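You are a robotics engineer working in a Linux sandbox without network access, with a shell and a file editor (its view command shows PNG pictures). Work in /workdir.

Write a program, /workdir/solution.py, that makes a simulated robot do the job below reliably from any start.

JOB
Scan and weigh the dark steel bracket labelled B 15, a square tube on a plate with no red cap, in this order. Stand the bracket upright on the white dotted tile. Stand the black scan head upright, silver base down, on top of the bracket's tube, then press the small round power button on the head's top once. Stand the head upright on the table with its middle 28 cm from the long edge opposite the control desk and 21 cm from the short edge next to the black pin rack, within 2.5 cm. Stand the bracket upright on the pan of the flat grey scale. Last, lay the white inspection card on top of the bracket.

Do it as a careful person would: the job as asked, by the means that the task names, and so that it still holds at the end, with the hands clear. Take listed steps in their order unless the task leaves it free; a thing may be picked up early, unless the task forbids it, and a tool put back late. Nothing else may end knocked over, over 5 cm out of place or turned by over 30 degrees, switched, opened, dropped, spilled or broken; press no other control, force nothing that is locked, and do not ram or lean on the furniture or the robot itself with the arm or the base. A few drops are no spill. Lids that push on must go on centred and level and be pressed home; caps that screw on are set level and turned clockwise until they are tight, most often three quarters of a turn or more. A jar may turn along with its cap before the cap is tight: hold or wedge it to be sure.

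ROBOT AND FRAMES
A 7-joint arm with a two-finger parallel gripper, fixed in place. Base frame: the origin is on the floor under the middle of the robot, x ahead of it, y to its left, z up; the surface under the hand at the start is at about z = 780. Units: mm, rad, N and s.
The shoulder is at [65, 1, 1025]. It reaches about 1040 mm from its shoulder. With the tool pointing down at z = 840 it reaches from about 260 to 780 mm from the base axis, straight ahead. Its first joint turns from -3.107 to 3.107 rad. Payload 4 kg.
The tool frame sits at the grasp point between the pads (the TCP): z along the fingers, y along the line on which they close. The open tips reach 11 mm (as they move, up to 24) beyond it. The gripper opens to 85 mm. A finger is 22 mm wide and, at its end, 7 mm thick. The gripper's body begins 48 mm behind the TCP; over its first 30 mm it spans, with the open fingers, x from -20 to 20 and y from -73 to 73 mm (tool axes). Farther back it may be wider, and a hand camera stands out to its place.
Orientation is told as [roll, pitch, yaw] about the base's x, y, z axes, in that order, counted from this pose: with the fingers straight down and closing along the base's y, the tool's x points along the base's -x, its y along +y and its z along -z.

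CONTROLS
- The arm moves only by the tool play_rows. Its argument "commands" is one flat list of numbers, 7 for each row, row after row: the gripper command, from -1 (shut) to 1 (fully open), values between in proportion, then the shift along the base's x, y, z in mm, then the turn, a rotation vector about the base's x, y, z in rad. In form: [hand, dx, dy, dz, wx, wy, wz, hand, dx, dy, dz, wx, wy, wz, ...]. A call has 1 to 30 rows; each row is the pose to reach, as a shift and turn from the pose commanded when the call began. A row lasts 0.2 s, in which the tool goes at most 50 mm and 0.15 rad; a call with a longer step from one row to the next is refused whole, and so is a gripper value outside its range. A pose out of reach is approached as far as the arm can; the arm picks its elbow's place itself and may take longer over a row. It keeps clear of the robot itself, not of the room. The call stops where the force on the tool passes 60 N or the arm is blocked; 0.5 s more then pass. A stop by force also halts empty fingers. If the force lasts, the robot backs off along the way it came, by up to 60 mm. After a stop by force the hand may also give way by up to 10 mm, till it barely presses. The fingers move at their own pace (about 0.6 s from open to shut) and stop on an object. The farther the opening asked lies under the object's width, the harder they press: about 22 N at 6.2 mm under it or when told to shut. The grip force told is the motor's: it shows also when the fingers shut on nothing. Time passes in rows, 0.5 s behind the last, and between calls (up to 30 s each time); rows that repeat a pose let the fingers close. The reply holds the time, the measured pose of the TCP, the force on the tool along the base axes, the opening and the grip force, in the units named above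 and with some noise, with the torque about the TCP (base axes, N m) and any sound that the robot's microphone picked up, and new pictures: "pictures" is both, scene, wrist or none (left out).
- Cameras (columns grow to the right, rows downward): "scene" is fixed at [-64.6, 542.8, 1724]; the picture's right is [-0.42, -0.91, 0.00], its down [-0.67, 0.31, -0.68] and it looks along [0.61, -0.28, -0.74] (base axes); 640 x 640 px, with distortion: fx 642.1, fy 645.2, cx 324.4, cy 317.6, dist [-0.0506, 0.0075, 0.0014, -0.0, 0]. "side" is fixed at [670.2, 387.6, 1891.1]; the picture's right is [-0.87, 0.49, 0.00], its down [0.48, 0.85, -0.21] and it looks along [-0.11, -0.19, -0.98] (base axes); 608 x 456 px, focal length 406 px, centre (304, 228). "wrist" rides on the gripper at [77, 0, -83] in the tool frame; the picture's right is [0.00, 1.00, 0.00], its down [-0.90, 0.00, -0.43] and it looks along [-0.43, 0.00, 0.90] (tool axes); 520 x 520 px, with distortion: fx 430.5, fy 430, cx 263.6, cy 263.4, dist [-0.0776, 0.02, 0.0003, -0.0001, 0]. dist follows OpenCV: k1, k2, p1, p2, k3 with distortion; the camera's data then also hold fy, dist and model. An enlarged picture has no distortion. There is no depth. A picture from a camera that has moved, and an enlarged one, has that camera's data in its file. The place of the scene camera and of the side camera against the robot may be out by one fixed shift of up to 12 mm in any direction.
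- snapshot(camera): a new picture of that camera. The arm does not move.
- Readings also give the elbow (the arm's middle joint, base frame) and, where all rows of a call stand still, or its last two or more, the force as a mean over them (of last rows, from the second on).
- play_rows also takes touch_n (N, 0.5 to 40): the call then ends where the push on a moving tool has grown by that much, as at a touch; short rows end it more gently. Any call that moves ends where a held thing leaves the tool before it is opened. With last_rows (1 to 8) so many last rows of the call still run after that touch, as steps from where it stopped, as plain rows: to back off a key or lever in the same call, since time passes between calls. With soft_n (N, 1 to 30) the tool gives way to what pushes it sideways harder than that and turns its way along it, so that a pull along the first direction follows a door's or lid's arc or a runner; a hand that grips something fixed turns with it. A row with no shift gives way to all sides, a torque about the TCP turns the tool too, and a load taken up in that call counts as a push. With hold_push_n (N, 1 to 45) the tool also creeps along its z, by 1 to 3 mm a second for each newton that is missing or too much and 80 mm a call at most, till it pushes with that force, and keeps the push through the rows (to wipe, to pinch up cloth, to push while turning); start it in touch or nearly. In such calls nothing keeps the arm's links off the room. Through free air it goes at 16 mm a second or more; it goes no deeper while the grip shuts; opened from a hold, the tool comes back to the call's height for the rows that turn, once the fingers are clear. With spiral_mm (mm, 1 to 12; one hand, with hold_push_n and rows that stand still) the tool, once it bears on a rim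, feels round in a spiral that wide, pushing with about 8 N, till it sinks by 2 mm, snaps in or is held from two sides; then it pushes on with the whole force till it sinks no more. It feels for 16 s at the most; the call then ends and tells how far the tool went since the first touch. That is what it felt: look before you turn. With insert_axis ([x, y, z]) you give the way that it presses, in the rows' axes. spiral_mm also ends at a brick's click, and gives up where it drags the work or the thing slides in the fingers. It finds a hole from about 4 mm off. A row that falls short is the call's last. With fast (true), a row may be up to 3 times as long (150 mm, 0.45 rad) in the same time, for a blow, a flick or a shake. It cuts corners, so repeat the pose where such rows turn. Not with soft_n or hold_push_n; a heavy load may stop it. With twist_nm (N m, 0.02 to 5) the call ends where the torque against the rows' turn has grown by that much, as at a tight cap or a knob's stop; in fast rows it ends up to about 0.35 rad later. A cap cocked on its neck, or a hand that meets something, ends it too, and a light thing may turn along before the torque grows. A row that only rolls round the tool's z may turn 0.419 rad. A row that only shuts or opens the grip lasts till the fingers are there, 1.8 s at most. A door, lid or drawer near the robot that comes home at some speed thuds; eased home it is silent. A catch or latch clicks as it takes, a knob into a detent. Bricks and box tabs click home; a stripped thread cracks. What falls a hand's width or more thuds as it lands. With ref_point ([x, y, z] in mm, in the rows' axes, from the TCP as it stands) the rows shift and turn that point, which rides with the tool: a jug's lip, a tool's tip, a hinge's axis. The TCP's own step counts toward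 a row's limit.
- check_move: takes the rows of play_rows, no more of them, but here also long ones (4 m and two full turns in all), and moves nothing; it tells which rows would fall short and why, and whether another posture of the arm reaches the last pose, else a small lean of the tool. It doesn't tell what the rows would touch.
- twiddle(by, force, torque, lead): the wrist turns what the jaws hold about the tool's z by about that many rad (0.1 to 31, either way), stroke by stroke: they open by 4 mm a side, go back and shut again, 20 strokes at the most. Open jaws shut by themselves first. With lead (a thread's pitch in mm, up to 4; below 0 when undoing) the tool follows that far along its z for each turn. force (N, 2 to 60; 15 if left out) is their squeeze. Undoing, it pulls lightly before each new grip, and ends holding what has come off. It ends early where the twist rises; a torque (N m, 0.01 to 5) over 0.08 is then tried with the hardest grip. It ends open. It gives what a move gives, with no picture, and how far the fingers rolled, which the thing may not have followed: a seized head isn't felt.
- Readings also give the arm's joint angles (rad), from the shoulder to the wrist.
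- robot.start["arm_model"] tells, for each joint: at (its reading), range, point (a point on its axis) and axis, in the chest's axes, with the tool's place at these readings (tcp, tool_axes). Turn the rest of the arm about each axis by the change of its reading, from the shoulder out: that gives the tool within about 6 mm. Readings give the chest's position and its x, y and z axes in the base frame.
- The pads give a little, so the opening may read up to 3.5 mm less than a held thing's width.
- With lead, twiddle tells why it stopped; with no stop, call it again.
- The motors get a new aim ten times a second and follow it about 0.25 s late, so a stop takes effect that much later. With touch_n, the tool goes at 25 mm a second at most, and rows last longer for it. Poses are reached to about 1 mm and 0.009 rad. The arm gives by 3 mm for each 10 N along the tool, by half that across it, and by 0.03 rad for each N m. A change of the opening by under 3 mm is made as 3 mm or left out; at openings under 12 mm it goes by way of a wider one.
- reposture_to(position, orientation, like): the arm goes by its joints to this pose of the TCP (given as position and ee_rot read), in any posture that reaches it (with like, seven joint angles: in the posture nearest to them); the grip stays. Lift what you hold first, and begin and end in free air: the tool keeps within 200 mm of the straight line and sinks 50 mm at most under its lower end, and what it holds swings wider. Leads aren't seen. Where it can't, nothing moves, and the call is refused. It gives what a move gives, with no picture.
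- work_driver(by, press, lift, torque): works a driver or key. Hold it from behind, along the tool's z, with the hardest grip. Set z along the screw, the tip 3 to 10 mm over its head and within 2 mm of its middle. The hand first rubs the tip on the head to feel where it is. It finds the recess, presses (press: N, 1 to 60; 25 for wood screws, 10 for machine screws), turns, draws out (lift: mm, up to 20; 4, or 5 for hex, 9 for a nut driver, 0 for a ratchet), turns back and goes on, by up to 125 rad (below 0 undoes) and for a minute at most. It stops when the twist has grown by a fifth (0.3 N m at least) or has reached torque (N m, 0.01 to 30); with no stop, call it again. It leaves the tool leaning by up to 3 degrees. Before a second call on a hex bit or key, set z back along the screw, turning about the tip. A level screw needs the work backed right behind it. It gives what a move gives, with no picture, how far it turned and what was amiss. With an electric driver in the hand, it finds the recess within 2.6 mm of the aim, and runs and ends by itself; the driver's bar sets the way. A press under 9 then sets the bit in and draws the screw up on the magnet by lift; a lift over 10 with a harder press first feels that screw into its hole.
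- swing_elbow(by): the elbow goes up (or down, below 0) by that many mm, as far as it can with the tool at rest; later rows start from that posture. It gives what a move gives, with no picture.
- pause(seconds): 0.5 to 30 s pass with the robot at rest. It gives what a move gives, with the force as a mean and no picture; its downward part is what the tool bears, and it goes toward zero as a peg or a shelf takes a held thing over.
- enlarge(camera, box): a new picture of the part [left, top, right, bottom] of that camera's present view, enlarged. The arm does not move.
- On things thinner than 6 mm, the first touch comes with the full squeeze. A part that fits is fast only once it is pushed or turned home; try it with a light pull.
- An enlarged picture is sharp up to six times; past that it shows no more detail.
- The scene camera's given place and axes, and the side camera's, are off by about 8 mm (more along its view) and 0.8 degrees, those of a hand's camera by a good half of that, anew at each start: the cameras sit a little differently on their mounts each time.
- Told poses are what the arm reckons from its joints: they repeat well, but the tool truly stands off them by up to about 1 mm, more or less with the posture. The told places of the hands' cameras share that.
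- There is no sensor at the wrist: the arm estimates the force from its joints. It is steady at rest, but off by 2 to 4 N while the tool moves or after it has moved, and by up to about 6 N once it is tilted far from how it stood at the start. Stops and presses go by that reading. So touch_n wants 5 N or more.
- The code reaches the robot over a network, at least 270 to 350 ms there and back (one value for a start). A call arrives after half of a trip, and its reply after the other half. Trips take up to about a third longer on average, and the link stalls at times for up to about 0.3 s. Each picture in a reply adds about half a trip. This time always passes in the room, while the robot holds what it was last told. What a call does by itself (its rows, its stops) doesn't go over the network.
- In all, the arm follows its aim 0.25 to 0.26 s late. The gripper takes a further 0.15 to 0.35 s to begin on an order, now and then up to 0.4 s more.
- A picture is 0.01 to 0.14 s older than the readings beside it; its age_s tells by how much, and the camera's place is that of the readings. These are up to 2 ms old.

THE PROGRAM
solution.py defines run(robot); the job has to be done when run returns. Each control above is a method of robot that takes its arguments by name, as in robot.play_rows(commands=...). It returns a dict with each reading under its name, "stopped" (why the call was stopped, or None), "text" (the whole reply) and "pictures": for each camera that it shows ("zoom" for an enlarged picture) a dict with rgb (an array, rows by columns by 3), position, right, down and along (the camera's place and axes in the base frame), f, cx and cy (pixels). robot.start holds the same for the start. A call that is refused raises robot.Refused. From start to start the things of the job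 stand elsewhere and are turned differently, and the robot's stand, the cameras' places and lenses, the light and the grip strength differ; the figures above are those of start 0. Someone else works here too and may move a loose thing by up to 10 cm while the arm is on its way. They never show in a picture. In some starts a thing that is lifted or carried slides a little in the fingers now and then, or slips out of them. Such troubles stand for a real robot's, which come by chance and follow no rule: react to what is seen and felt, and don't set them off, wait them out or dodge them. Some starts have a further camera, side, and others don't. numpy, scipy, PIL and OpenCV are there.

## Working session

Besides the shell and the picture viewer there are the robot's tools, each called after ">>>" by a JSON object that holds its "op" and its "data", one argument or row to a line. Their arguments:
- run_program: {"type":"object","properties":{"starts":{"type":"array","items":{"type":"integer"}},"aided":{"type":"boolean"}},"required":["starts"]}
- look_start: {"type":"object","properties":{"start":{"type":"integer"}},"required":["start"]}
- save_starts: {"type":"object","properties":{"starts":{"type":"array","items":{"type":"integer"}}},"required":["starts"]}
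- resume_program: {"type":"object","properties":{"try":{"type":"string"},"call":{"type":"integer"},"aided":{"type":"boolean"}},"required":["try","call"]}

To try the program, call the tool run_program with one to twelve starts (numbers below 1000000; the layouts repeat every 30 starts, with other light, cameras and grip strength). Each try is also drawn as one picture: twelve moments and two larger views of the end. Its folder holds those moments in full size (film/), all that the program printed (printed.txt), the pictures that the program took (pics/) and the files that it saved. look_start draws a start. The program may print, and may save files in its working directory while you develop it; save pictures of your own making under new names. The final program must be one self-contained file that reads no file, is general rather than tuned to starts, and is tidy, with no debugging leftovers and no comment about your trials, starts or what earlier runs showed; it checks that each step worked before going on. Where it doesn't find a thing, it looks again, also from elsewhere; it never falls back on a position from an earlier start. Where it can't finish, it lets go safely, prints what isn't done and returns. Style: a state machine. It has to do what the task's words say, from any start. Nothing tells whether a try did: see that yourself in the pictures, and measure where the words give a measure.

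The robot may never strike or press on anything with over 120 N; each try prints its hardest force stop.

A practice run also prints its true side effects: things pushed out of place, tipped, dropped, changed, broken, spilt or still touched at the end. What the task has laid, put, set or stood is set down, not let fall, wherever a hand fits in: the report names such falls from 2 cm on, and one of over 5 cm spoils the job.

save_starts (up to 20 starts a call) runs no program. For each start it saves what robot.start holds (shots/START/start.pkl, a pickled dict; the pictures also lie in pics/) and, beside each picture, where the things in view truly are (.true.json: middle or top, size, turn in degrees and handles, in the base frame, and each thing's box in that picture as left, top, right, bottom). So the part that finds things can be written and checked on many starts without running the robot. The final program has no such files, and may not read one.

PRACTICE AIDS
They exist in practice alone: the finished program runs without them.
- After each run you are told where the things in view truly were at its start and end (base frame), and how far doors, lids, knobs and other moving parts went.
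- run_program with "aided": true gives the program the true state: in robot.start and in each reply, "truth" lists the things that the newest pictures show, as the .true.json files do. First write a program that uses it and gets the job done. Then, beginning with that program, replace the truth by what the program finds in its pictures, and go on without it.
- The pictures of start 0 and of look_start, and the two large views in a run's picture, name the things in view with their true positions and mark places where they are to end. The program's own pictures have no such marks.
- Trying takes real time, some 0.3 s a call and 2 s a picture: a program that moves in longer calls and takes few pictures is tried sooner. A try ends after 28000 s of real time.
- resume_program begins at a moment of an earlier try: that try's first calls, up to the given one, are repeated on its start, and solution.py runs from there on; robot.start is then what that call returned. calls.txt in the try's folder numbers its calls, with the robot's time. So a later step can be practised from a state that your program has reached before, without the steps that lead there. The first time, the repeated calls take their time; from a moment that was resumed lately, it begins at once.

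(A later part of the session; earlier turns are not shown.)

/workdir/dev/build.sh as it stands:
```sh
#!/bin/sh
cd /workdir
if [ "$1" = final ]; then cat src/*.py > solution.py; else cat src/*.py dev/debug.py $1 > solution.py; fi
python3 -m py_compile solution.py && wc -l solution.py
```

>>> {"op": "run_program", "data": {
  "starts": [200,201,202,203,204,205,206,207,208,209],
  "aided": false
}}

```text
start 200: the program ran to its end; ended at 495 s after 190 calls; force stops 0; side effects: none; picture: runs/031_start200/film.png
truly, at the start (base frame, mm): welded bracket middle [504.0, 135.0, 815.0], turned 19.0 degrees; calibration tile middle [508.0, 439.0, 788.0], turned -115.0 degrees; black scan head middle [773.0, -9.0, 868.0], turned -90.0 degrees; scan head power button middle [792.0, -58.0, 923.0], slid to -0.0 (shut 0.0, open 2.0); welding table top top [715.0, 340.0, 780.0], turned -180.0 degrees; parts scale pan top [698.0, 262.0, 798.0], turned -180.0 degrees; index card middle [566.0, 563.0, 781.0], turned 8.0 degrees
truly, at the end (base frame, mm): welded bracket middle [703.0, 264.0, 833.0], turned 19.0 degrees; calibration tile middle [508.0, 439.0, 788.0], turned -115.0 degrees; black scan head middle [551.0, -119.0, 868.0], turned -121.0 degrees; scan head power button middle [543.0, -170.0, 923.0], slid to -0.0 (shut 0.0, open 2.0); welding table top top [715.0, 340.0, 780.0], turned -180.0 degrees; parts scale pan top [698.0, 262.0, 798.0], turned 180.0 degrees; index card middle [693.0, 261.0, 869.0], turned -36.0 degrees; pack catch lever middle [557.0, -109.0, 964.0], turned to 0.0 degrees (shut 0.0, open 90.0); battery pack middle [570.0, -86.0, 939.0], turned -121.0 degrees; large go gauge pin middle [855.0, -80.0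, 817.0], turned -180.0 degrees; large no-go gauge pin middle [855.0, -133.0, 817.0], turned -160.0 degrees
truly, parts that move: scan head power button slides from 0 (shut) to 2 (open) mm: -0 at the start, -0 to 1.5 on the way, -0 at the end; parts scale tare button slides from 0 (shut) to 2 (open) mm: -0 at the start, -0 to -0 on the way, -0 at the end; pack catch lever turns from 0 (shut) to 90 (open) degrees: 0 at the start, 0 to 0 on the way, 0 at the end; emergency stop button slides from 0 (shut) to 8 (open) mm: 0 at the start, 0 to 0 on the way, 0 at the end; reset button slides from 0 (shut) to 4 (open) mm: -0 at the start, -0 to -0 on the way, -0 at the end; hatch down button slides from 0 (shut) to 4 (open) mm: -0 at the start, -0 to -0 on the way, -0 at the end; near clamp arm turns from 0 (shut) to 55 (open) degrees: -0.3 at the start, -0.3 to -0.3 on the way, -0.3 at the end; far clamp lever turns from 0 (shut) to 90 (open) degrees: 0 at the start, 0 to 0 on the way, 0 at the end
The job is done.

start 201: the program ran to its end; ended at 513 s after 187 calls; force stops 0; side effects: none; picture: runs/031_start201/film.png
truly, at the start (base frame, mm): welded bracket middle [432.0, -99.0, 815.0], turned -63.0 degrees; calibration tile middle [439.0, 190.0, 788.0], turned 108.0 degrees; black scan head middle [586.0, 5.0, 868.0], turned -90.0 degrees; scan head power button middle [605.0, -43.0, 923.0], slid to -0.0 (shut 0.0, open 2.0); welding table top top [615.0, 390.0, 780.0], turned 180.0 degrees; parts scale pan top [650.0, 224.0, 798.0], turned 180.0 degrees; index card middle [457.0, 472.0, 781.0], turned -158.0 degrees; battery pack middle [586.0, 43.0, 939.0], turned -90.0 degrees; pack catch lever middle [586.0, 16.0, 964.0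], turned to 0.0 degrees (shut 0.0, open 90.0); parts scale tare button middle [595.0, 328.0, 799.0], slid to -0.0 (shut 0.0, open 2.0); parts scale middle [650.0, 242.0, 789.0], turned 180.0 degrees
truly, at the end (base frame, mm): welded bracket middle [649.0, 216.0, 833.0], turned -94.0 degrees; calibration tile middle [439.0, 190.0, 788.0], turned 108.0 degrees; black scan head middle [452.0, -66.0, 868.0], turned -91.0 degrees; scan head power button middle [470.0, -115.0, 923.0], slid to -0.0 (shut 0.0, open 2.0); welding table top top [615.0, 390.0, 780.0], turned 180.0 degrees; parts scale pan top [650.0, 224.0, 798.0], turned 180.0 degrees; index card middle [648.0, 226.0, 869.0], turned 144.0 degrees; pack catch lever middle [452.0, -55.0, 964.0], turned to 0.0 degrees (shut 0.0, open 90.0); battery pack middle [452.0, -28.0, 939.0], turned -91.0 degrees; large go gauge pin middle [755.0, -30.0, 817.0], turned 180.0 degrees; large no-go gauge pin middle [755.0, -84.0, 817.0], turned -160.0 degrees; medium go gauge pin middle [755.0, -137.0, 817.0], turned -140.0 degrees; small go gauge pin middle [755.0, -190.0, 817.0], turned -120.0 degrees
truly, parts that move: scan head power button slides from 0 (shut) to 2 (open) mm: -0 at the start, -0 to 1.5 on the way, -0 at the end; pack catch lever turns from 0 (shut) to 90 (open) degrees: 0 at the start, 0 to 0 on the way, 0 at the end; parts scale tare button slides from 0 (shut) to 2 (open) mm: -0 at the start, -0 to -0 on the way, -0 at the end; emergency stop button slides from 0 (shut) to 8 (open) mm: 0 at the start, 0 to 0 on the way, 0 at the end; reset button slides from 0 (shut) to 4 (open) mm: -0 at the start, -0 to -0 on the way, -0 at the end; hatch down button slides from 0 (shut) to 4 (open) mm: -0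 at the start, -0 to -0 on the way, -0 at the end; far clamp lever turns from 0 (shut) to 90 (open) degrees: 0 at the start, 0 to 0 on the way, 0 at the end; air supply valve turns from 0 (shut) to 90 (open) degrees: 90 at the start, 90 to 90 on the way, 90 at the end
The job is done.

start 202: the program ran to its end; ended at 436 s after 168 calls; force stops 0; side effects: none; picture: runs/031_start202/film.png
truly, at the start (base frame, mm): welded bracket middle [435.0, -26.0, 815.0], turned -26.0 degrees; calibration tile middle [474.0, 317.0, 788.0], turned -125.0 degrees; black scan head middle [640.0, 188.0, 868.0], turned -90.0 degrees; scan head power button middle [659.0, 140.0, 923.0], slid to -0.0 (shut 0.0, open 2.0); welding table top top [665.0, 390.0, 780.0], turned 180.0 degrees; parts scale pan top [700.0, 409.0, 798.0], turned 180.0 degrees; index card middle [518.0, 528.0, 781.0], turned 44.0 degrees
truly, at the end (base frame, mm): welded bracket middle [710.0, 406.0, 833.0], turned -26.0 degrees; calibration tile middle [474.0, 317.0, 788.0], turned -125.0 degrees; black scan head middle [502.0, -68.0, 868.0], turned -120.0 degrees; scan head power button middle [495.0, -119.0, 923.0], slid to -0.0 (shut 0.0, open 2.0); welding table top top [665.0, 390.0, 780.0], turned 180.0 degrees; parts scale pan top [700.0, 409.0, 798.0], turned 180.0 degrees; index card middle [701.0, 411.0, 869.0], turned -4.0 degrees; pack catch lever middle [508.0, -58.0, 964.0], turned to 0.0 degrees (shut 0.0, open 90.0); battery pack middle [521.0, -35.0, 939.0], turned -120.0 degrees; large go gauge pin middle [805.0, -30.0, 817.0], turned 180.0 degrees; large no-go gauge pin middle [805.0, -84.0, 817.0], turned -160.0 degrees; medium go gauge pin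 middle [805.0, -137.0, 817.0], turned -140.0 degrees
truly, parts that move: scan head power button slides from 0 (shut) to 2 (open) mm: -0 at the start, -0 to 1.4 on the way, -0 at the end; pack catch lever turns from 0 (shut) to 90 (open) degrees: 0 at the start, 0 to 0 on the way, 0 at the end; parts scale tare button slides from 0 (shut) to 2 (open) mm: -0 at the start, -0 to -0 on the way, -0 at the end; emergency stop button slides from 0 (shut) to 8 (open) mm: 0 at the start, 0 to 0 on the way, 0 at the end; reset button slides from 0 (shut) to 4 (open) mm: -0 at the start, -0 to -0 on the way, -0 at the end; near clamp arm turns from 0 (shut) to 55 (open) degrees: -0.3 at the start, -0.3 to -0.3 on the way, -0.3 at the end; hatch down button slides from 0 (shut) to 4 (open) mm: -0 at the start, -0 to -0 on the way, -0 at the end; near clamp lever turns from 0 (shut) to 90 (open) degrees: 0 at the start, 0 to 0 on the way, 0 at the end
The job is done.

start 203: the program ran to its end; ended at 544 s after 204 calls; force stops 0; side effects: none; picture: runs/031_start203/film.png
truly, at the start (base frame, mm): welded bracket middle [363.0, 22.0, 815.0], turned 114.0 degrees; calibration tile middle [551.0, 358.0, 788.0], turned -32.0 degrees; black scan head middle [753.0, 98.0, 868.0], turned -90.0 degrees; scan head power button middle [772.0, 50.0, 923.0], slid to -0.0 (shut 0.0, open 2.0); welding table top top [715.0, 440.0, 780.0], turned 180.0 degrees; parts scale pan top [750.0, 328.0, 798.0], turned 180.0 degrees; index card middle [654.0, 587.0, 781.0], turned 8.0 degrees
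truly, at the end (base frame, mm): welded bracket middle [748.0, 336.0, 833.0], turned 113.0 degrees; calibration tile middle [551.0, 358.0, 788.0], turned -32.0 degrees; black scan head middle [552.0, -20.0, 868.0], turned -121.0 degrees; scan head power button middle [544.0, -72.0, 923.0], slid to -0.0 (shut 0.0, open 2.0); welding table top top [715.0, 440.0, 780.0], turned 180.0 degrees; parts scale pan top [750.0, 328.0, 798.0], turned 180.0 degrees; index card middle [752.0, 328.0, 869.0], turned -36.0 degrees; pack catch lever middle [558.0, -11.0, 964.0], turned to 0.0 degrees (shut 0.0, open 90.0); battery pack middle [572.0, 12.0, 939.0], turned -121.0 degrees; large go gauge pin middle [855.0, 20.0, 817.0], turned 180.0 degrees; large no-go gauge pin middle [855.0, -34.0, 817.0], turned -160.0 degrees
truly, parts that move: scan head power button slides from 0 (shut) to 2 (open) mm: -0 at the start, -0 to 1.5 on the way, -0 at the end; pack catch lever turns from 0 (shut) to 90 (open) degrees: 0 at the start, 0 to 0 on the way, 0 at the end; parts scale tare button slides from 0 (shut) to 2 (open) mm: -0 at the start, -0 to -0 on the way, -0 at the end; emergency stop button slides from 0 (shut) to 8 (open) mm: 0 at the start, 0 to 0 on the way, 0 at the end; reset button slides from 0 (shut) to 4 (open) mm: -0 at the start, -0 to -0 on the way, -0 at the end; near clamp arm turns from 0 (shut) to 55 (open) degrees: -0.3 at the start, -0.3 to -0.3 on the way, -0.3 at the end; far clamp lever turns from 0 (shut) to 90 (open) degrees: 0 at the start, 0 to 0 on the way, 0 at the end; hatch down button slides from 0 (shut) to 4 (open) mm: -0 at the start, -0 to -0 on the way, -0 at the end
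The job is done.

start 204: the program ran to its end; ended at 534 s after 212 calls; force stops 0; side effects: none; picture: runs/031_start204/film.png
truly, at the start (base frame, mm): welded bracket middle [430.0, -73.0, 815.0], turned 2.0 degrees; calibration tile middle [390.0, 173.0, 788.0], turned 123.0 degrees; black scan head middle [643.0, 62.0, 868.0], turned -90.0 degrees; scan head power button middle [662.0, 14.0, 923.0], slid to -0.0 (shut 0.0, open 2.0); welding table top top [615.0, 390.0, 780.0], turned 180.0 degrees; parts scale pan top [697.0, 312.0, 798.0], turned 180.0 degrees; index card middle [555.0, 276.0, 781.0], turned 87.0 degrees; pack catch lever middle [643.0, 73.0, 964.0], turned to 0.0 degrees (shut 0.0, open 90.0); battery pack middle [643.0, 100.0, 939.0], turned -90.0 degrees
truly, at the end (base frame, mm): welded bracket middle [707.0, 313.0, 833.0], turned 2.0 degrees; calibration tile middle [390.0, 173.0, 788.0], turned 123.0 degrees; black scan head middle [452.0, -69.0, 868.0], turned -121.0 degrees; scan head power button middle [444.0, -120.0, 923.0], slid to -0.0 (shut 0.0, open 2.0); welding table top top [615.0, 390.0, 780.0], turned 180.0 degrees; parts scale pan top [697.0, 312.0, 798.0], turned 180.0 degrees; index card middle [698.0, 313.0, 869.0], turned -33.0 degrees; pack catch lever middle [458.0, -60.0, 964.0], turned to 0.0 degrees (shut 0.0, open 90.0); battery pack middle [472.0, -36.0, 939.0], turned -121.0 degrees; large go gauge pin middle [755.0, -30.0, 817.0], turned 180.0 degrees; large no-go gauge pin middle [755.0, -84.0, 817.0], turned -160.0 degrees; medium go gauge pin middle [755.0, -137.0, 817.0], turned -140.0 degrees; small go gauge pin middle [755.0, -190.0, 817.0], turned -120.0 degrees
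truly, parts that move: scan head power button slides from 0 (shut) to 2 (open) mm: -0 at the start, -0 to 1.5 on the way, -0 at the end; pack catch lever turns from 0 (shut) to 90 (open) degrees: 0 at the start, 0 to 0 on the way, 0 at the end; parts scale tare button slides from 0 (shut) to 2 (open) mm: -0 at the start, -0 to -0 on the way, -0 at the end; near clamp arm turns from 0 (shut) to 55 (open) degrees: -0.3 at the start, -0.3 to -0.3 on the way, -0.3 at the end; emergency stop button slides from 0 (shut) to 8 (open) mm: 0 at the start, 0 to 0 on the way, 0 at the end; reset button slides from 0 (shut) to 4 (open) mm: -0 at the start, -0 to -0 on the way, -0 at the end; far clamp lever turns from 0 (shut) to 90 (open) degrees: 0 at the start, 0 to 0 on the way, 0 at the end; near clamp lever turns from 0 (shut) to 90 (open) degrees: 0 at the start, 0 to 0 on the way, 0 at the end
The job is done.

start 205: the program ran to its end; ended at 527 s after 208 calls; force stops 0; side effects: none; picture: runs/031_start205/film.png
truly, at the start (base frame, mm): welded bracket middle [349.0, 55.0, 815.0], turned -105.0 degrees; calibration tile middle [341.0, 413.0, 788.0], turned -43.0 degrees; black scan head middle [648.0, 93.0, 868.0], turned -90.0 degrees; scan head power button middle [667.0, 45.0, 923.0], slid to -0.0 (shut 0.0, open 2.0); welding table top top [715.0, 390.0, 780.0], turned 180.0 degrees; parts scale pan top [718.0, 312.0, 798.0], turned 180.0 degrees; index card middle [657.0, 563.0, 781.0], turned -27.0 degrees; pack catch lever middle [648.0, 104.0, 964.0], turned to 0.0 degrees (shut 0.0, open 90.0); battery pack middle [648.0, 131.0, 939.0], turned -90.0 degrees; parts scale middle [718.0, 330.0, 789.0], turned 180.0 degrees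; parts scale tare button middle [663.0, 416.0, 799.0], slid to -0.0 (shut 0.0, open 2.0)
truly, at the end (base frame, mm): welded bracket middle [718.0, 305.0, 833.0], turned -105.0 degrees; calibration tile middle [341.0, 413.0, 788.0], turned -43.0 degrees; black scan head middle [552.0, -68.0, 868.0], turned -119.0 degrees; scan head power button middle [545.0, -120.0, 923.0], slid to -0.0 (shut 0.0, open 2.0); welding table top top [715.0, 390.0, 780.0], turned 180.0 degrees; parts scale pan top [718.0, 312.0, 798.0], turned 180.0 degrees; index card middle [719.0, 315.0, 869.0], turned -36.0 degrees; pack catch lever middle [558.0, -59.0, 964.0], turned to 0.0 degrees (shut 0.0, open 90.0); battery pack middle [571.0, -35.0, 939.0], turned -119.0 degrees; large go gauge pin middle [855.0, -30.0, 817.0], turned 180.0 degrees; large no-go gauge pin middle [855.0, -84.0, 817.0], turned -160.0 degrees
truly, parts that move: scan head power button slides from 0 (shut) to 2 (open) mm: -0 at the start, -0 to 1.4 on the way, -0 at the end; pack catch lever turns from 0 (shut) to 90 (open) degrees: 0 at the start, 0 to 0 on the way, 0 at the end; parts scale tare button slides from 0 (shut) to 2 (open) mm: -0 at the start, -0 to -0 on the way, -0 at the end; emergency stop button slides from 0 (shut) to 8 (open) mm: 0 at the start, 0 to 0 on the way, 0 at the end; reset button slides from 0 (shut) to 4 (open) mm: -0 at the start, -0 to -0 on the way, -0 at the end; far clamp lever turns from 0 (shut) to 90 (open) degrees: 0 at the start, 0 to 0 on the way, 0 at the end; hatch down button slides from 0 (shut) to 4 (open) mm: -0 at the start, -0 to -0 on the way, -0 at the end; hatch up button slides from 0 (shut) to 4 (open) mm: -0 at the start, -0 to -0 on the way, -0 at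 the end
Could not slide the card over the table's edge: the card is not where it was seen.
The job is done.

start 206: the program ran to its end; ended at 506 s after 186 calls; force stops 0; side effects: none; picture: runs/031_start206/film.png
truly, at the start (base frame, mm): welded bracket middle [482.0, 89.0, 815.0], turned 35.0 degrees; calibration tile middle [505.0, 537.0, 788.0], turned 110.0 degrees; black scan head middle [762.0, 145.0, 868.0], turned -90.0 degrees; scan head power button middle [781.0, 97.0, 923.0], slid to -0.0 (shut 0.0, open 2.0); welding table top top [715.0, 440.0, 780.0], turned 180.0 degrees; parts scale pan top [750.0, 450.0, 798.0], turned 180.0 degrees; index card middle [507.0, 360.0, 781.0], turned 177.0 degrees
truly, at the end (base frame, mm): welded bracket middle [756.0, 456.0, 833.0], turned 35.0 degrees; calibration tile middle [505.0, 537.0, 788.0], turned 110.0 degrees; black scan head middle [552.0, -15.0, 868.0], turned -120.0 degrees; scan head power button middle [544.0, -66.0, 923.0], slid to -0.0 (shut 0.0, open 2.0); welding table top top [715.0, 440.0, 780.0], turned 180.0 degrees; parts scale pan top [750.0, 450.0, 798.0], turned 180.0 degrees; index card middle [748.0, 453.0, 869.0], turned -159.0 degrees; pack catch lever middle [557.0, -6.0, 964.0], turned to 0.0 degrees (shut 0.0, open 90.0); battery pack middle [570.0, 18.0, 939.0], turned -120.0 degrees; medium go gauge pin middle [855.0, -87.0, 817.0], turned -140.0 degrees; large no-go gauge pin middle [855.0, -34.0, 817.0], turned -160.0 degrees; small go gauge pin middle [855.0, -140.0, 817.0], turned -120.0 degrees; large go gauge pin middle [855.0, 20.0, 817.0], turned 180.0 degrees
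truly, parts that move: scan head power button slides from 0 (shut) to 2 (open) mm: -0 at the start, -0 to 1.5 on the way, -0 at the end; parts scale tare button slides from 0 (shut) to 2 (open) mm: -0 at the start, -0 to -0 on the way, -0 at the end; pack catch lever turns from 0 (shut) to 90 (open) degrees: 0 at the start, 0 to 0 on the way, 0 at the end; emergency stop button slides from 0 (shut) to 8 (open) mm: 0 at the start, 0 to 0 on the way, 0 at the end; reset button slides from 0 (shut) to 4 (open) mm: -0 at the start, -0 to -0 on the way, -0 at the end; near clamp arm turns from 0 (shut) to 55 (open) degrees: -0.3 at the start, -0.3 to -0.3 on the way, -0.3 at the end; hatch down button slides from 0 (shut) to 4 (open) mm: -0 at the start, -0 to -0 on the way, -0 at the end; near clamp lever turns from 0 (shut) to 90 (open) degrees: 0 at the start, 0 to 0 on the way, 0 at the end
The job is done.

start 207: the program ran to its end; ended at 592 s after 229 calls; force stops 0; side effects: none; picture: runs/031_start207/film.png
truly, at the start (base frame, mm): welded bracket middle [610.0, -125.0, 815.0], turned 25.0 degrees; calibration tile middle [543.0, 189.0, 788.0], turned -178.0 degrees; black scan head middle [818.0, 42.0, 868.0], turned -90.0 degrees; scan head power button middle [837.0, -6.0, 923.0], slid to -0.0 (shut 0.0, open 2.0); welding table top top [715.0, 340.0, 780.0], turned 180.0 degrees; parts scale pan top [696.0, 262.0, 798.0], turned 180.0 degrees; index card middle [560.0, 633.0, 781.0], turned -53.0 degrees
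truly, at the end (base frame, mm): welded bracket middle [704.0, 265.0, 833.0], turned 25.0 degrees; calibration tile middle [542.0, 191.0, 788.0], turned -177.0 degrees; black scan head middle [553.0, -119.0, 868.0], turned -121.0 degrees; scan head power button middle [545.0, -170.0, 923.0], slid to -0.0 (shut 0.0, open 2.0); welding table top top [715.0, 340.0, 780.0], turned 180.0 degrees; parts scale pan top [696.0, 262.0, 798.0], turned 180.0 degrees; index card middle [695.0, 262.0, 869.0], turned -37.0 degrees; pack catch lever middle [558.0, -109.0, 964.0], turned to 0.0 degrees (shut 0.0, open 90.0); battery pack middle [572.0, -86.0, 939.0], turned -121.0 degrees
truly, parts that move: scan head power button slides from 0 (shut) to 2 (open) mm: -0 at the start, -0 to 1.5 on the way, -0 at the end; parts scale tare button slides from 0 (shut) to 2 (open) mm: -0 at the start, -0 to -0 on the way, -0 at the end; pack catch lever turns from 0 (shut) to 90 (open) degrees: 0 at the start, 0 to 0 on the way, 0 at the end; emergency stop button slides from 0 (shut) to 8 (open) mm: 0 at the start, 0 to 0 on the way, 0 at the end; near clamp arm turns from 0 (shut) to 55 (open) degrees: -0.3 at the start, -0.3 to -0.3 on the way, -0.3 at the end; reset button slides from 0 (shut) to 4 (open) mm: -0 at the start, -0 to -0 on the way, -0 at the end; hatch down button slides from 0 (shut) to 4 (open) mm: -0 at the start, -0 to -0 on the way, -0 at the end; far clamp lever turns from 0 (shut) to 90 (open) degrees: 0 at the start, 0 to 0 on the way, 0 at the end
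Could not stand the bracket on the tile: a move was cut short (stopped in row 15: the held thing left the tool
The job is done.

start 208: the program ran to its end; ended at 510 s after 199 calls; force stops 0; side effects: none; picture: runs/031_start208/film.png
truly, at the start (base frame, mm): welded bracket middle [461.0, 117.0, 815.0], turned 165.0 degrees; calibration tile middle [383.0, 366.0, 788.0], turned 35.0 degrees; black scan head middle [753.0, 15.0, 868.0], turned -90.0 degrees; scan head power button middle [772.0, -33.0, 923.0], slid to -0.0 (shut 0.0, open 2.0); welding table top top [715.0, 390.0, 780.0], turned 180.0 degrees; parts scale pan top [797.0, 312.0, 798.0], turned 180.0 degrees; index card middle [652.0, 606.0, 781.0], turned 29.0 degrees
truly, at the end (base frame, mm): welded bracket middle [789.0, 314.0, 833.0], turned 165.0 degrees; calibration tile middle [383.0, 366.0, 788.0], turned 35.0 degrees; black scan head middle [552.0, -68.0, 868.0], turned -121.0 degrees; scan head power button middle [544.0, -120.0, 923.0], slid to -0.0 (shut 0.0, open 2.0); welding table top top [715.0, 390.0, 780.0], turned 180.0 degrees; parts scale pan top [797.0, 312.0, 798.0], turned 180.0 degrees; index card middle [795.0, 312.0, 869.0], turned -35.0 degrees; pack catch lever middle [557.0, -59.0, 964.0], turned to 0.0 degrees (shut 0.0, open 90.0); battery pack middle [571.0, -36.0, 939.0], turned -121.0 degrees; medium go gauge pin middle [855.0, -137.0, 817.0], turned -140.0 degrees; large no-go gauge pin middle [855.0, -84.0, 817.0], turned -160.0 degrees; small go gauge pin middle [855.0, -190.0, 817.0], turned -120.0 degrees; large go gauge pin middle [855.0, -30.0, 817.0], turned 180.0 degrees
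truly, parts that move: scan head power button slides from 0 (shut) to 2 (open) mm: -0 at the start, -0 to 1.5 on the way, -0 at the end; pack catch lever turns from 0 (shut) to 90 (open) degrees: 0 at the start, 0 to 0 on the way, 0 at the end; parts scale tare button slides from 0 (shut) to 2 (open) mm: -0 at the start, -0 to -0 on the way, -0 at the end; near clamp arm turns from 0 (shut) to 55 (open) degrees: -0.3 at the start, -0.3 to -0.3 on the way, -0.3 at the end; emergency stop button slides from 0 (shut) to 8 (open) mm: 0 at the start, 0 to 0 on the way, 0 at the end; reset button slides from 0 (shut) to 4 (open) mm: -0 at the start, -0 to -0 on the way, -0 at the end; far clamp lever turns from 0 (shut) to 90 (open) degrees: 0 at the start, 0 to 0 on the way, 0 at the end; near clamp lever turns from 0 (shut) to 90 (open) degrees: 0 at the start, 0 to 0 on the way, 0 at the end
The job is done.

start 209: the program ran to its end; ended at 623 s after 241 calls; force stops 0; side effects: none; picture: runs/031_start209/film.png
truly, at the start (base frame, mm): welded bracket middle [293.0, -30.0, 815.0], turned 119.0 degrees; calibration tile middle [263.0, 337.0, 788.0], turned 14.0 degrees; black scan head middle [612.0, 40.0, 868.0], turned -90.0 degrees; scan head power button middle [631.0, -9.0, 923.0], slid to -0.0 (shut 0.0, open 2.0); welding table top top [615.0, 390.0, 780.0], turned -180.0 degrees; parts scale pan top [534.0, 312.0, 798.0], turned -180.0 degrees; index card middle [440.0, 568.0, 781.0], turned -175.0 degrees; pack catch lever middle [612.0, 50.0, 964.0], turned to 0.0 degrees (shut 0.0, open 90.0); battery pack middle [612.0, 78.0, 939.0], turned -90.0 degrees
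truly, at the end (base frame, mm): welded bracket middle [528.0, 320.0, 833.0], turned 120.0 degrees; calibration tile middle [263.0, 337.0, 788.0], turned 14.0 degrees; black scan head middle [452.0, -70.0, 868.0], turned -90.0 degrees; scan head power button middle [471.0, -118.0, 923.0], slid to -0.0 (shut 0.0, open 2.0); welding table top top [615.0, 390.0, 780.0], turned -180.0 degrees; parts scale pan top [534.0, 312.0, 798.0], turned -180.0 degrees; index card middle [532.0, 312.0, 869.0], turned 145.0 degrees; pack catch lever middle [452.0, -59.0, 964.0], turned to 0.0 degrees (shut 0.0, open 90.0); battery pack middle [452.0, -32.0, 939.0], turned -90.0 degrees; medium go gauge pin middle [755.0, -137.0, 817.0], turned -140.0 degrees; large no-go gauge pin middle [755.0, -83.0, 817.0], turned -160.0 degrees; small go gauge pin middle [755.0, -190.0, 817.0], turned -120.0 degrees; large go gauge pin middle [755.0, -30.0, 817.0], turned -180.0 degrees
truly, parts that move: scan head power button slides from 0 (shut) to 2 (open) mm: -0 at the start, -0 to 1.5 on the way, -0 at the end; pack catch lever turns from 0 (shut) to 90 (open) degrees: 0 at the start, 0 to 0 on the way, 0 at the end; parts scale tare button slides from 0 (shut) to 2 (open) mm: -0 at the start, -0 to -0 on the way, -0 at the end; near clamp arm turns from 0 (shut) to 55 (open) degrees: -0.3 at the start, -0.3 to -0.3 on the way, -0.3 at the end; emergency stop button slides from 0 (shut) to 8 (open) mm: 0 at the start, 0 to 0 on the way, 0 at the end; reset button slides from 0 (shut) to 4 (open) mm: -0 at the start, -0 to -0 on the way, -0 at the end; hatch down button slides from 0 (shut) to 4 (open) mm: -0 at the start, -0 to -0 on the way, -0 at the end; hatch up button slides from 0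 (shut) to 4 (open) mm: -0 at the start, -0 to -0 on the way, -0 at the end
Could not lay the card on the bracket: a move was cut short (stopped in row 14: the held thing left the tool; 
The job is done.
```

```bash
cd /workdir; for s in 200 201 202 203 204 205 206 207 208 209; do f=runs/031_start$s/log.txt; echo "$s clicks $(grep -ci click $f) thuds $(grep -ci thud $f) | $(grep STATE $f | awk '{print $2}' | sed 's/\([a-z]\)[a-z]*_\?/\1/g' | tr '\n' ' ') | missed $(grep -c MISSED $f) maxF $(grep -o 'F\[[^]]*\]' $f | tr -d 'F[],' | awk '{m=sqrt($1*$1+$2*$2+$3*$3); if(m>M)M=m} END{print M}')"; done; grep -i "thud" runs/031*/log.txt | cut -c1-330; grep -B12 -A3 "^Could" runs/031_start205/log.txt | grep -v SEE | cut -c1-170
```

```text
200 clicks 1 thuds 0 | c mt s btt htb hir htb pb htt bts cte ctb fc  | missed 2 maxF 19.4951
201 clicks 1 thuds 0 | c mt s btt htb pb htt bts cte ctb fc  | missed 3 maxF 19.0615
202 clicks 1 thuds 0 | c mt s btt htb pb htt bts cte ctb fc  | missed 2 maxF 19.6204
203 clicks 1 thuds 0 | c mt s btt htb hir htb pb htt bts cte ctb fc  | missed 2 maxF 22.744
204 clicks 1 thuds 0 | c mt s btt htb pb htt bts cte ctb fc  | missed 2 maxF 17.037
205 clicks 1 thuds 0 | c mt s btt htb pb htt bts cte cte ctb fc  | missed 1 maxF 21.5281
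206 clicks 1 thuds 0 | c mt s btt htb hir htb pb htt bts cte ctb fc  | missed 1 maxF 20.9507
207 clicks 1 thuds 0 | c mt s btt btt htb hir htb pb htt bts cte ctb fc  | missed 5 maxF 16.4162
208 clicks 1 thuds 0 | c mt s btt htb hir htb pb htt bts cte ctb fc  | missed 0 maxF 18.7203
209 clicks 1 thuds 0 | c mt s btt htb pb htt bts cte ctb cte ctb fc  | missed 1 maxF 17.4909
   . 131 344s play 6  p[493.7, 580.5, 1011.0] F[0.3, 0.7, -0.3] T[-0.31, 0.24, 0.11] op 85.2 0.0 q 0.9 0.9 -0.6 0.7 0.8 1.4 -1.0  
   . 132 snapshot {'camera': 'wrist'}
  SIGHT card 130 0.96  [546.7 612.6 780.6] 
   . 133 347s play 8  p[530.2, 593.0, 918.6] F[0.6, 0.6, -0.6] T[-0.25, 0.11, 0.2] op 85.2 0.0 q 0.8 1.1 -0.6 0.7 0.8 1.3 -1.0  
   . 134 snapshot {'camera': 'wrist'}
  SIGHT card 130 0.96  [546.1 612.4 780.6] 
   . 135 350s play 4  p[530.0, 593.3, 919.3] F[0.6, 0.6, -0.7] T[-0.24, 0.1, 0.21] op 34.4 0.0 q 0.8 1.1 -0.6 0.7 0.8 1.3 -1.0  
   . 136 353s play 9  p[571.1, 606.3, 832.5] F[-0.8, -0.3, -0.2] T[-0.05, -0.1, 0.23] op 34.4 0.0 q 0.9 1.3 -0.5 0.4 0.8 1.3 -0.9  
   . 137 snapshot {'camera': 'wrist'}
confirm card 0.17 7.4
Could not slide the card over the table's edge: the card is not where it was seen.
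   . 138 355s play 4  p[571.3, 606.2, 832.9] F[-0.8, -0.2, -0.2] T[-0.06, -0.1, 0.22] op 56.4 0.0 q 0.9 1.3 -0.5 0.4 0.8 1.3 -0.9  
   . 139 359s play 16  p[552.0, 600.7, 1009.4] F[-1.3, 1.1, -0.3] T[-0.42, -0.05, -0.08] op 56.4 0.0 q 0.8 0.9 -0.6 0.7 0.8 1.2 -1.0  
   . 140 361s play 4  p[551.8, 600.9, 1009.2] F[-1.3, 1.1, -0.3] T[-0.41, -0.05, -0.06] op 85.2 0.1 q 0.8 0.9 -0.6 0.7 0.8 1.2 -1.0  
```

View /workdir/runs/031_start207/film.png

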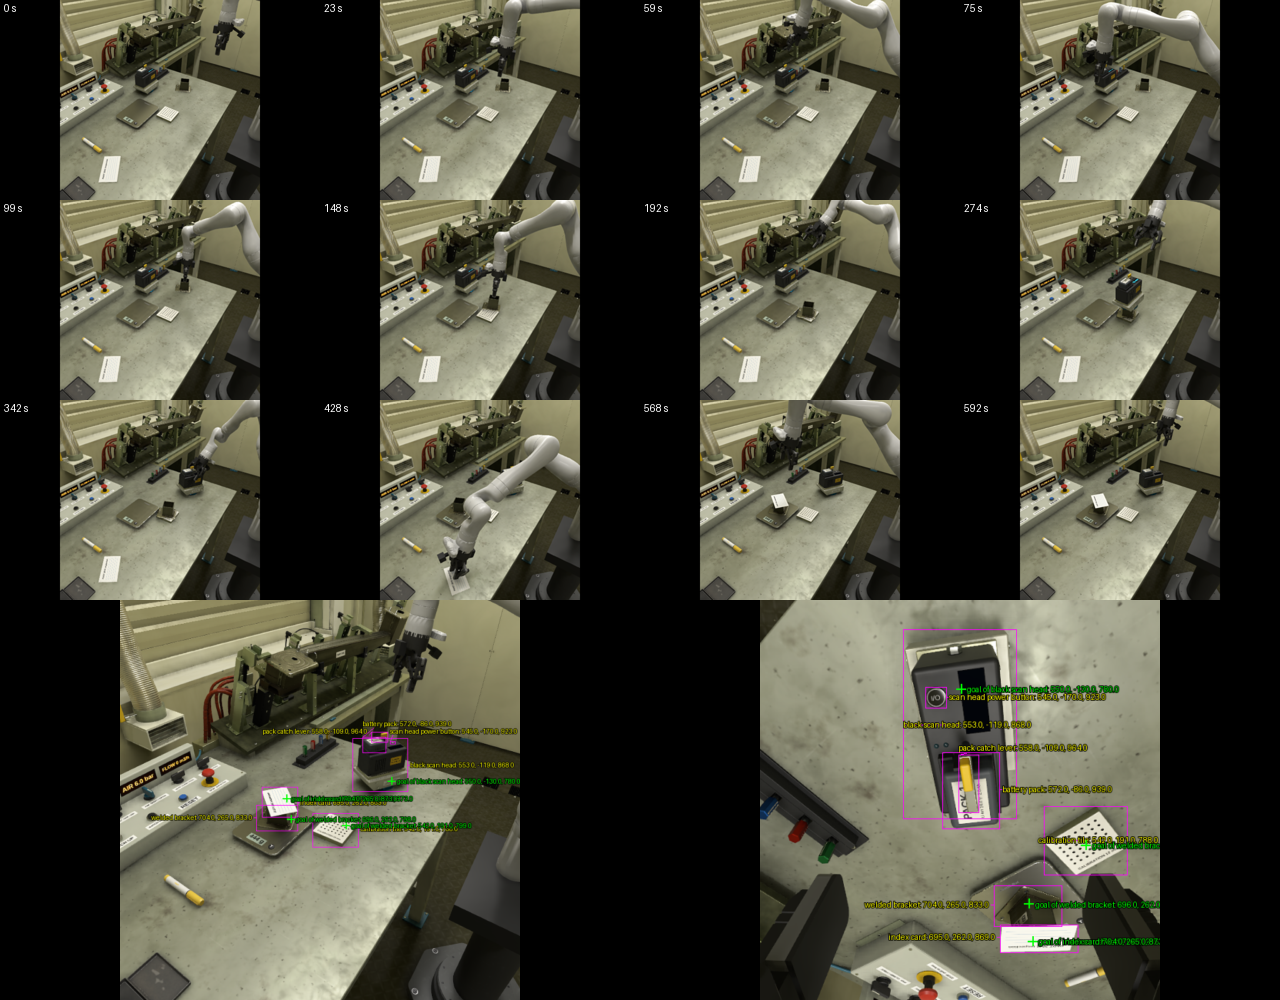

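View /workdir/runs/031_start209/film.png

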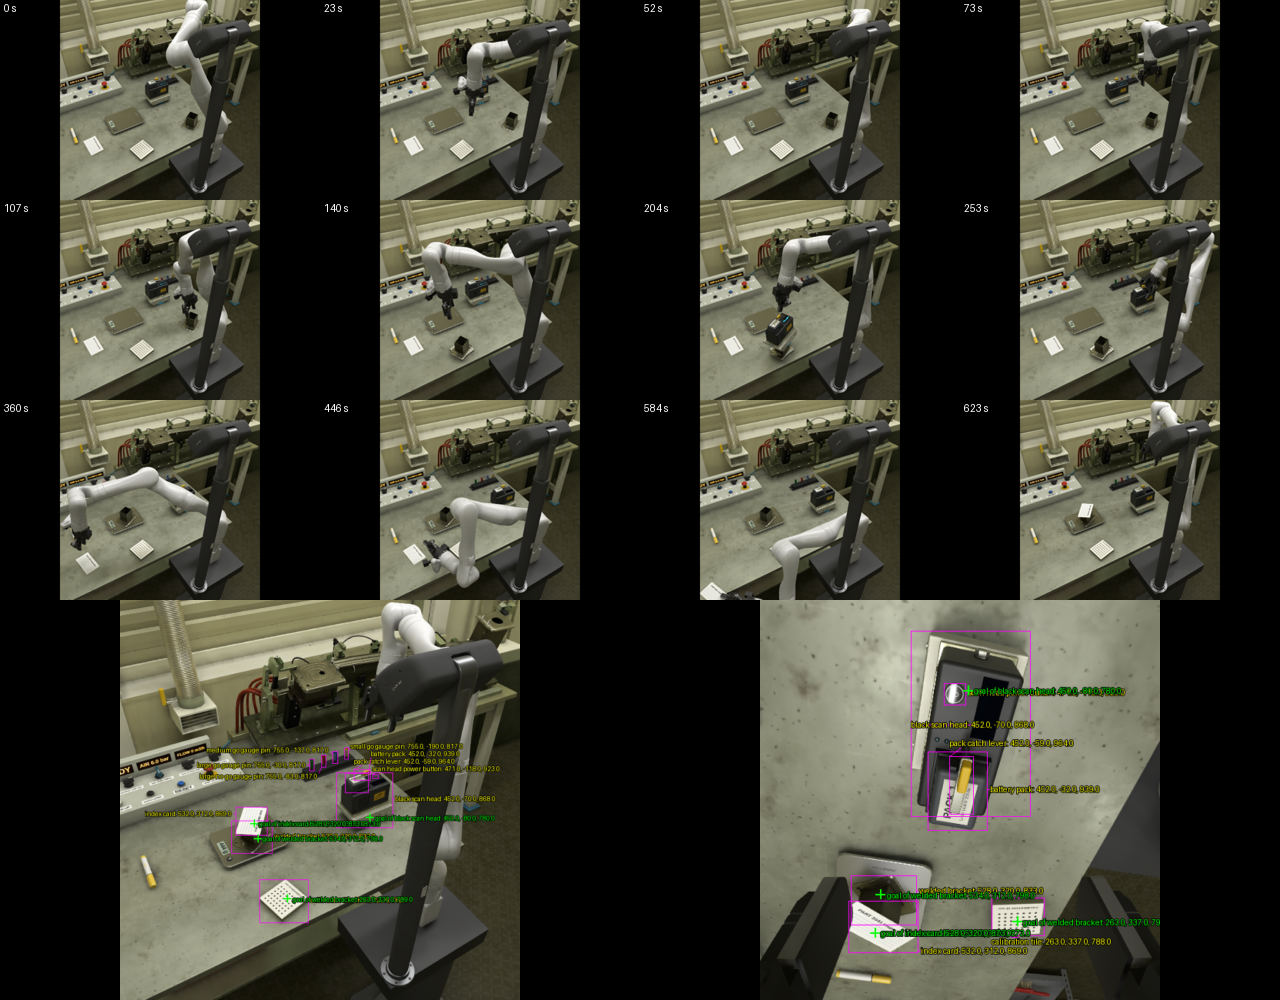

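```bash
cd /workdir; sh dev/build.sh final; cmp solution.py dev/final_v1.py && echo same; grep -n "open(\|truth\|pickle\|np.save\|imwrite\|start [0-9]\|trial\|debug" solution.py; grep -n "print(" solution.py; grep -n "#" solution.py | grep -v "^[0-9]*:# ---" | sed 's/^\([0-9]*\):.*#/\1 #/' ; md5sum solution.py
```

```text
1421 solution.py
same
711:def footprint(shape):
767:        return apply(pose, footprint(shape))[:, 2].min() - self.level
781:        corners = footprint(shape) @ np.swapaxes(poses[:, :3, :3], 1, 2) + place_of(poses)[:, None]
1063:                print(f"Not done: {'; '.join(step.value for step in ahead if step in self.STEPS)}.")
1068:                print(f"Could not {state.value}: {trouble}.")
1071:        print("The job is done.")
339 # middle of the tube's rim, in the bracket's frame
340 # top of the power button, in the head's frame
341 # between the head's two lamps
342 # goes over the tube's middle: a press then can't tip the head
343 # middle of the pan, in the scale's frame
344 # the scale's button, in its frame
345 # the tile's
346 # from the table's long and short edge
413 # the tool at zero roll, pitch and yaw
415 # the arm's own, as if at the elbow, wrist and TCP
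416 # N m; under more than this the arm sags
418 # Balls (x, y, z, radius) in the tool's frame that enclose the hand behind its fingertips.
608 # What it costs to begin in the present posture (None) or in a new one (swivel, flip, mirror).
692 # roughly; it is measured before anything is touched
693 # kept under a carried thing
694 # more of it over other things, in case it sinks in the fingers
695 # From the table's corner: the table, control desk, pin rack, welding jig and stamping place.
796 # a tall neighbour is left behind, not climbed
807 # how far from a thing the fingers are for a look at it
994 # from the TCP to the fingertips, when nearly shut
997 # the card's middle stays this far within the table's edge
999 # pose: the tool in the thing's frame.  skew: how far off square the fingers come in, for reach.
1073 # States
1211 # Moves that several states share
1315 # The card
1327 # its x then runs downhill
1334 # A leaning card stays over the button, not on it, as long as it goes downhill.
1390 # A leaning card follows best when it is pressed just below the edge that props it up.
4ee992a07c21c17996f3ca801f2a623d  solution.py
```

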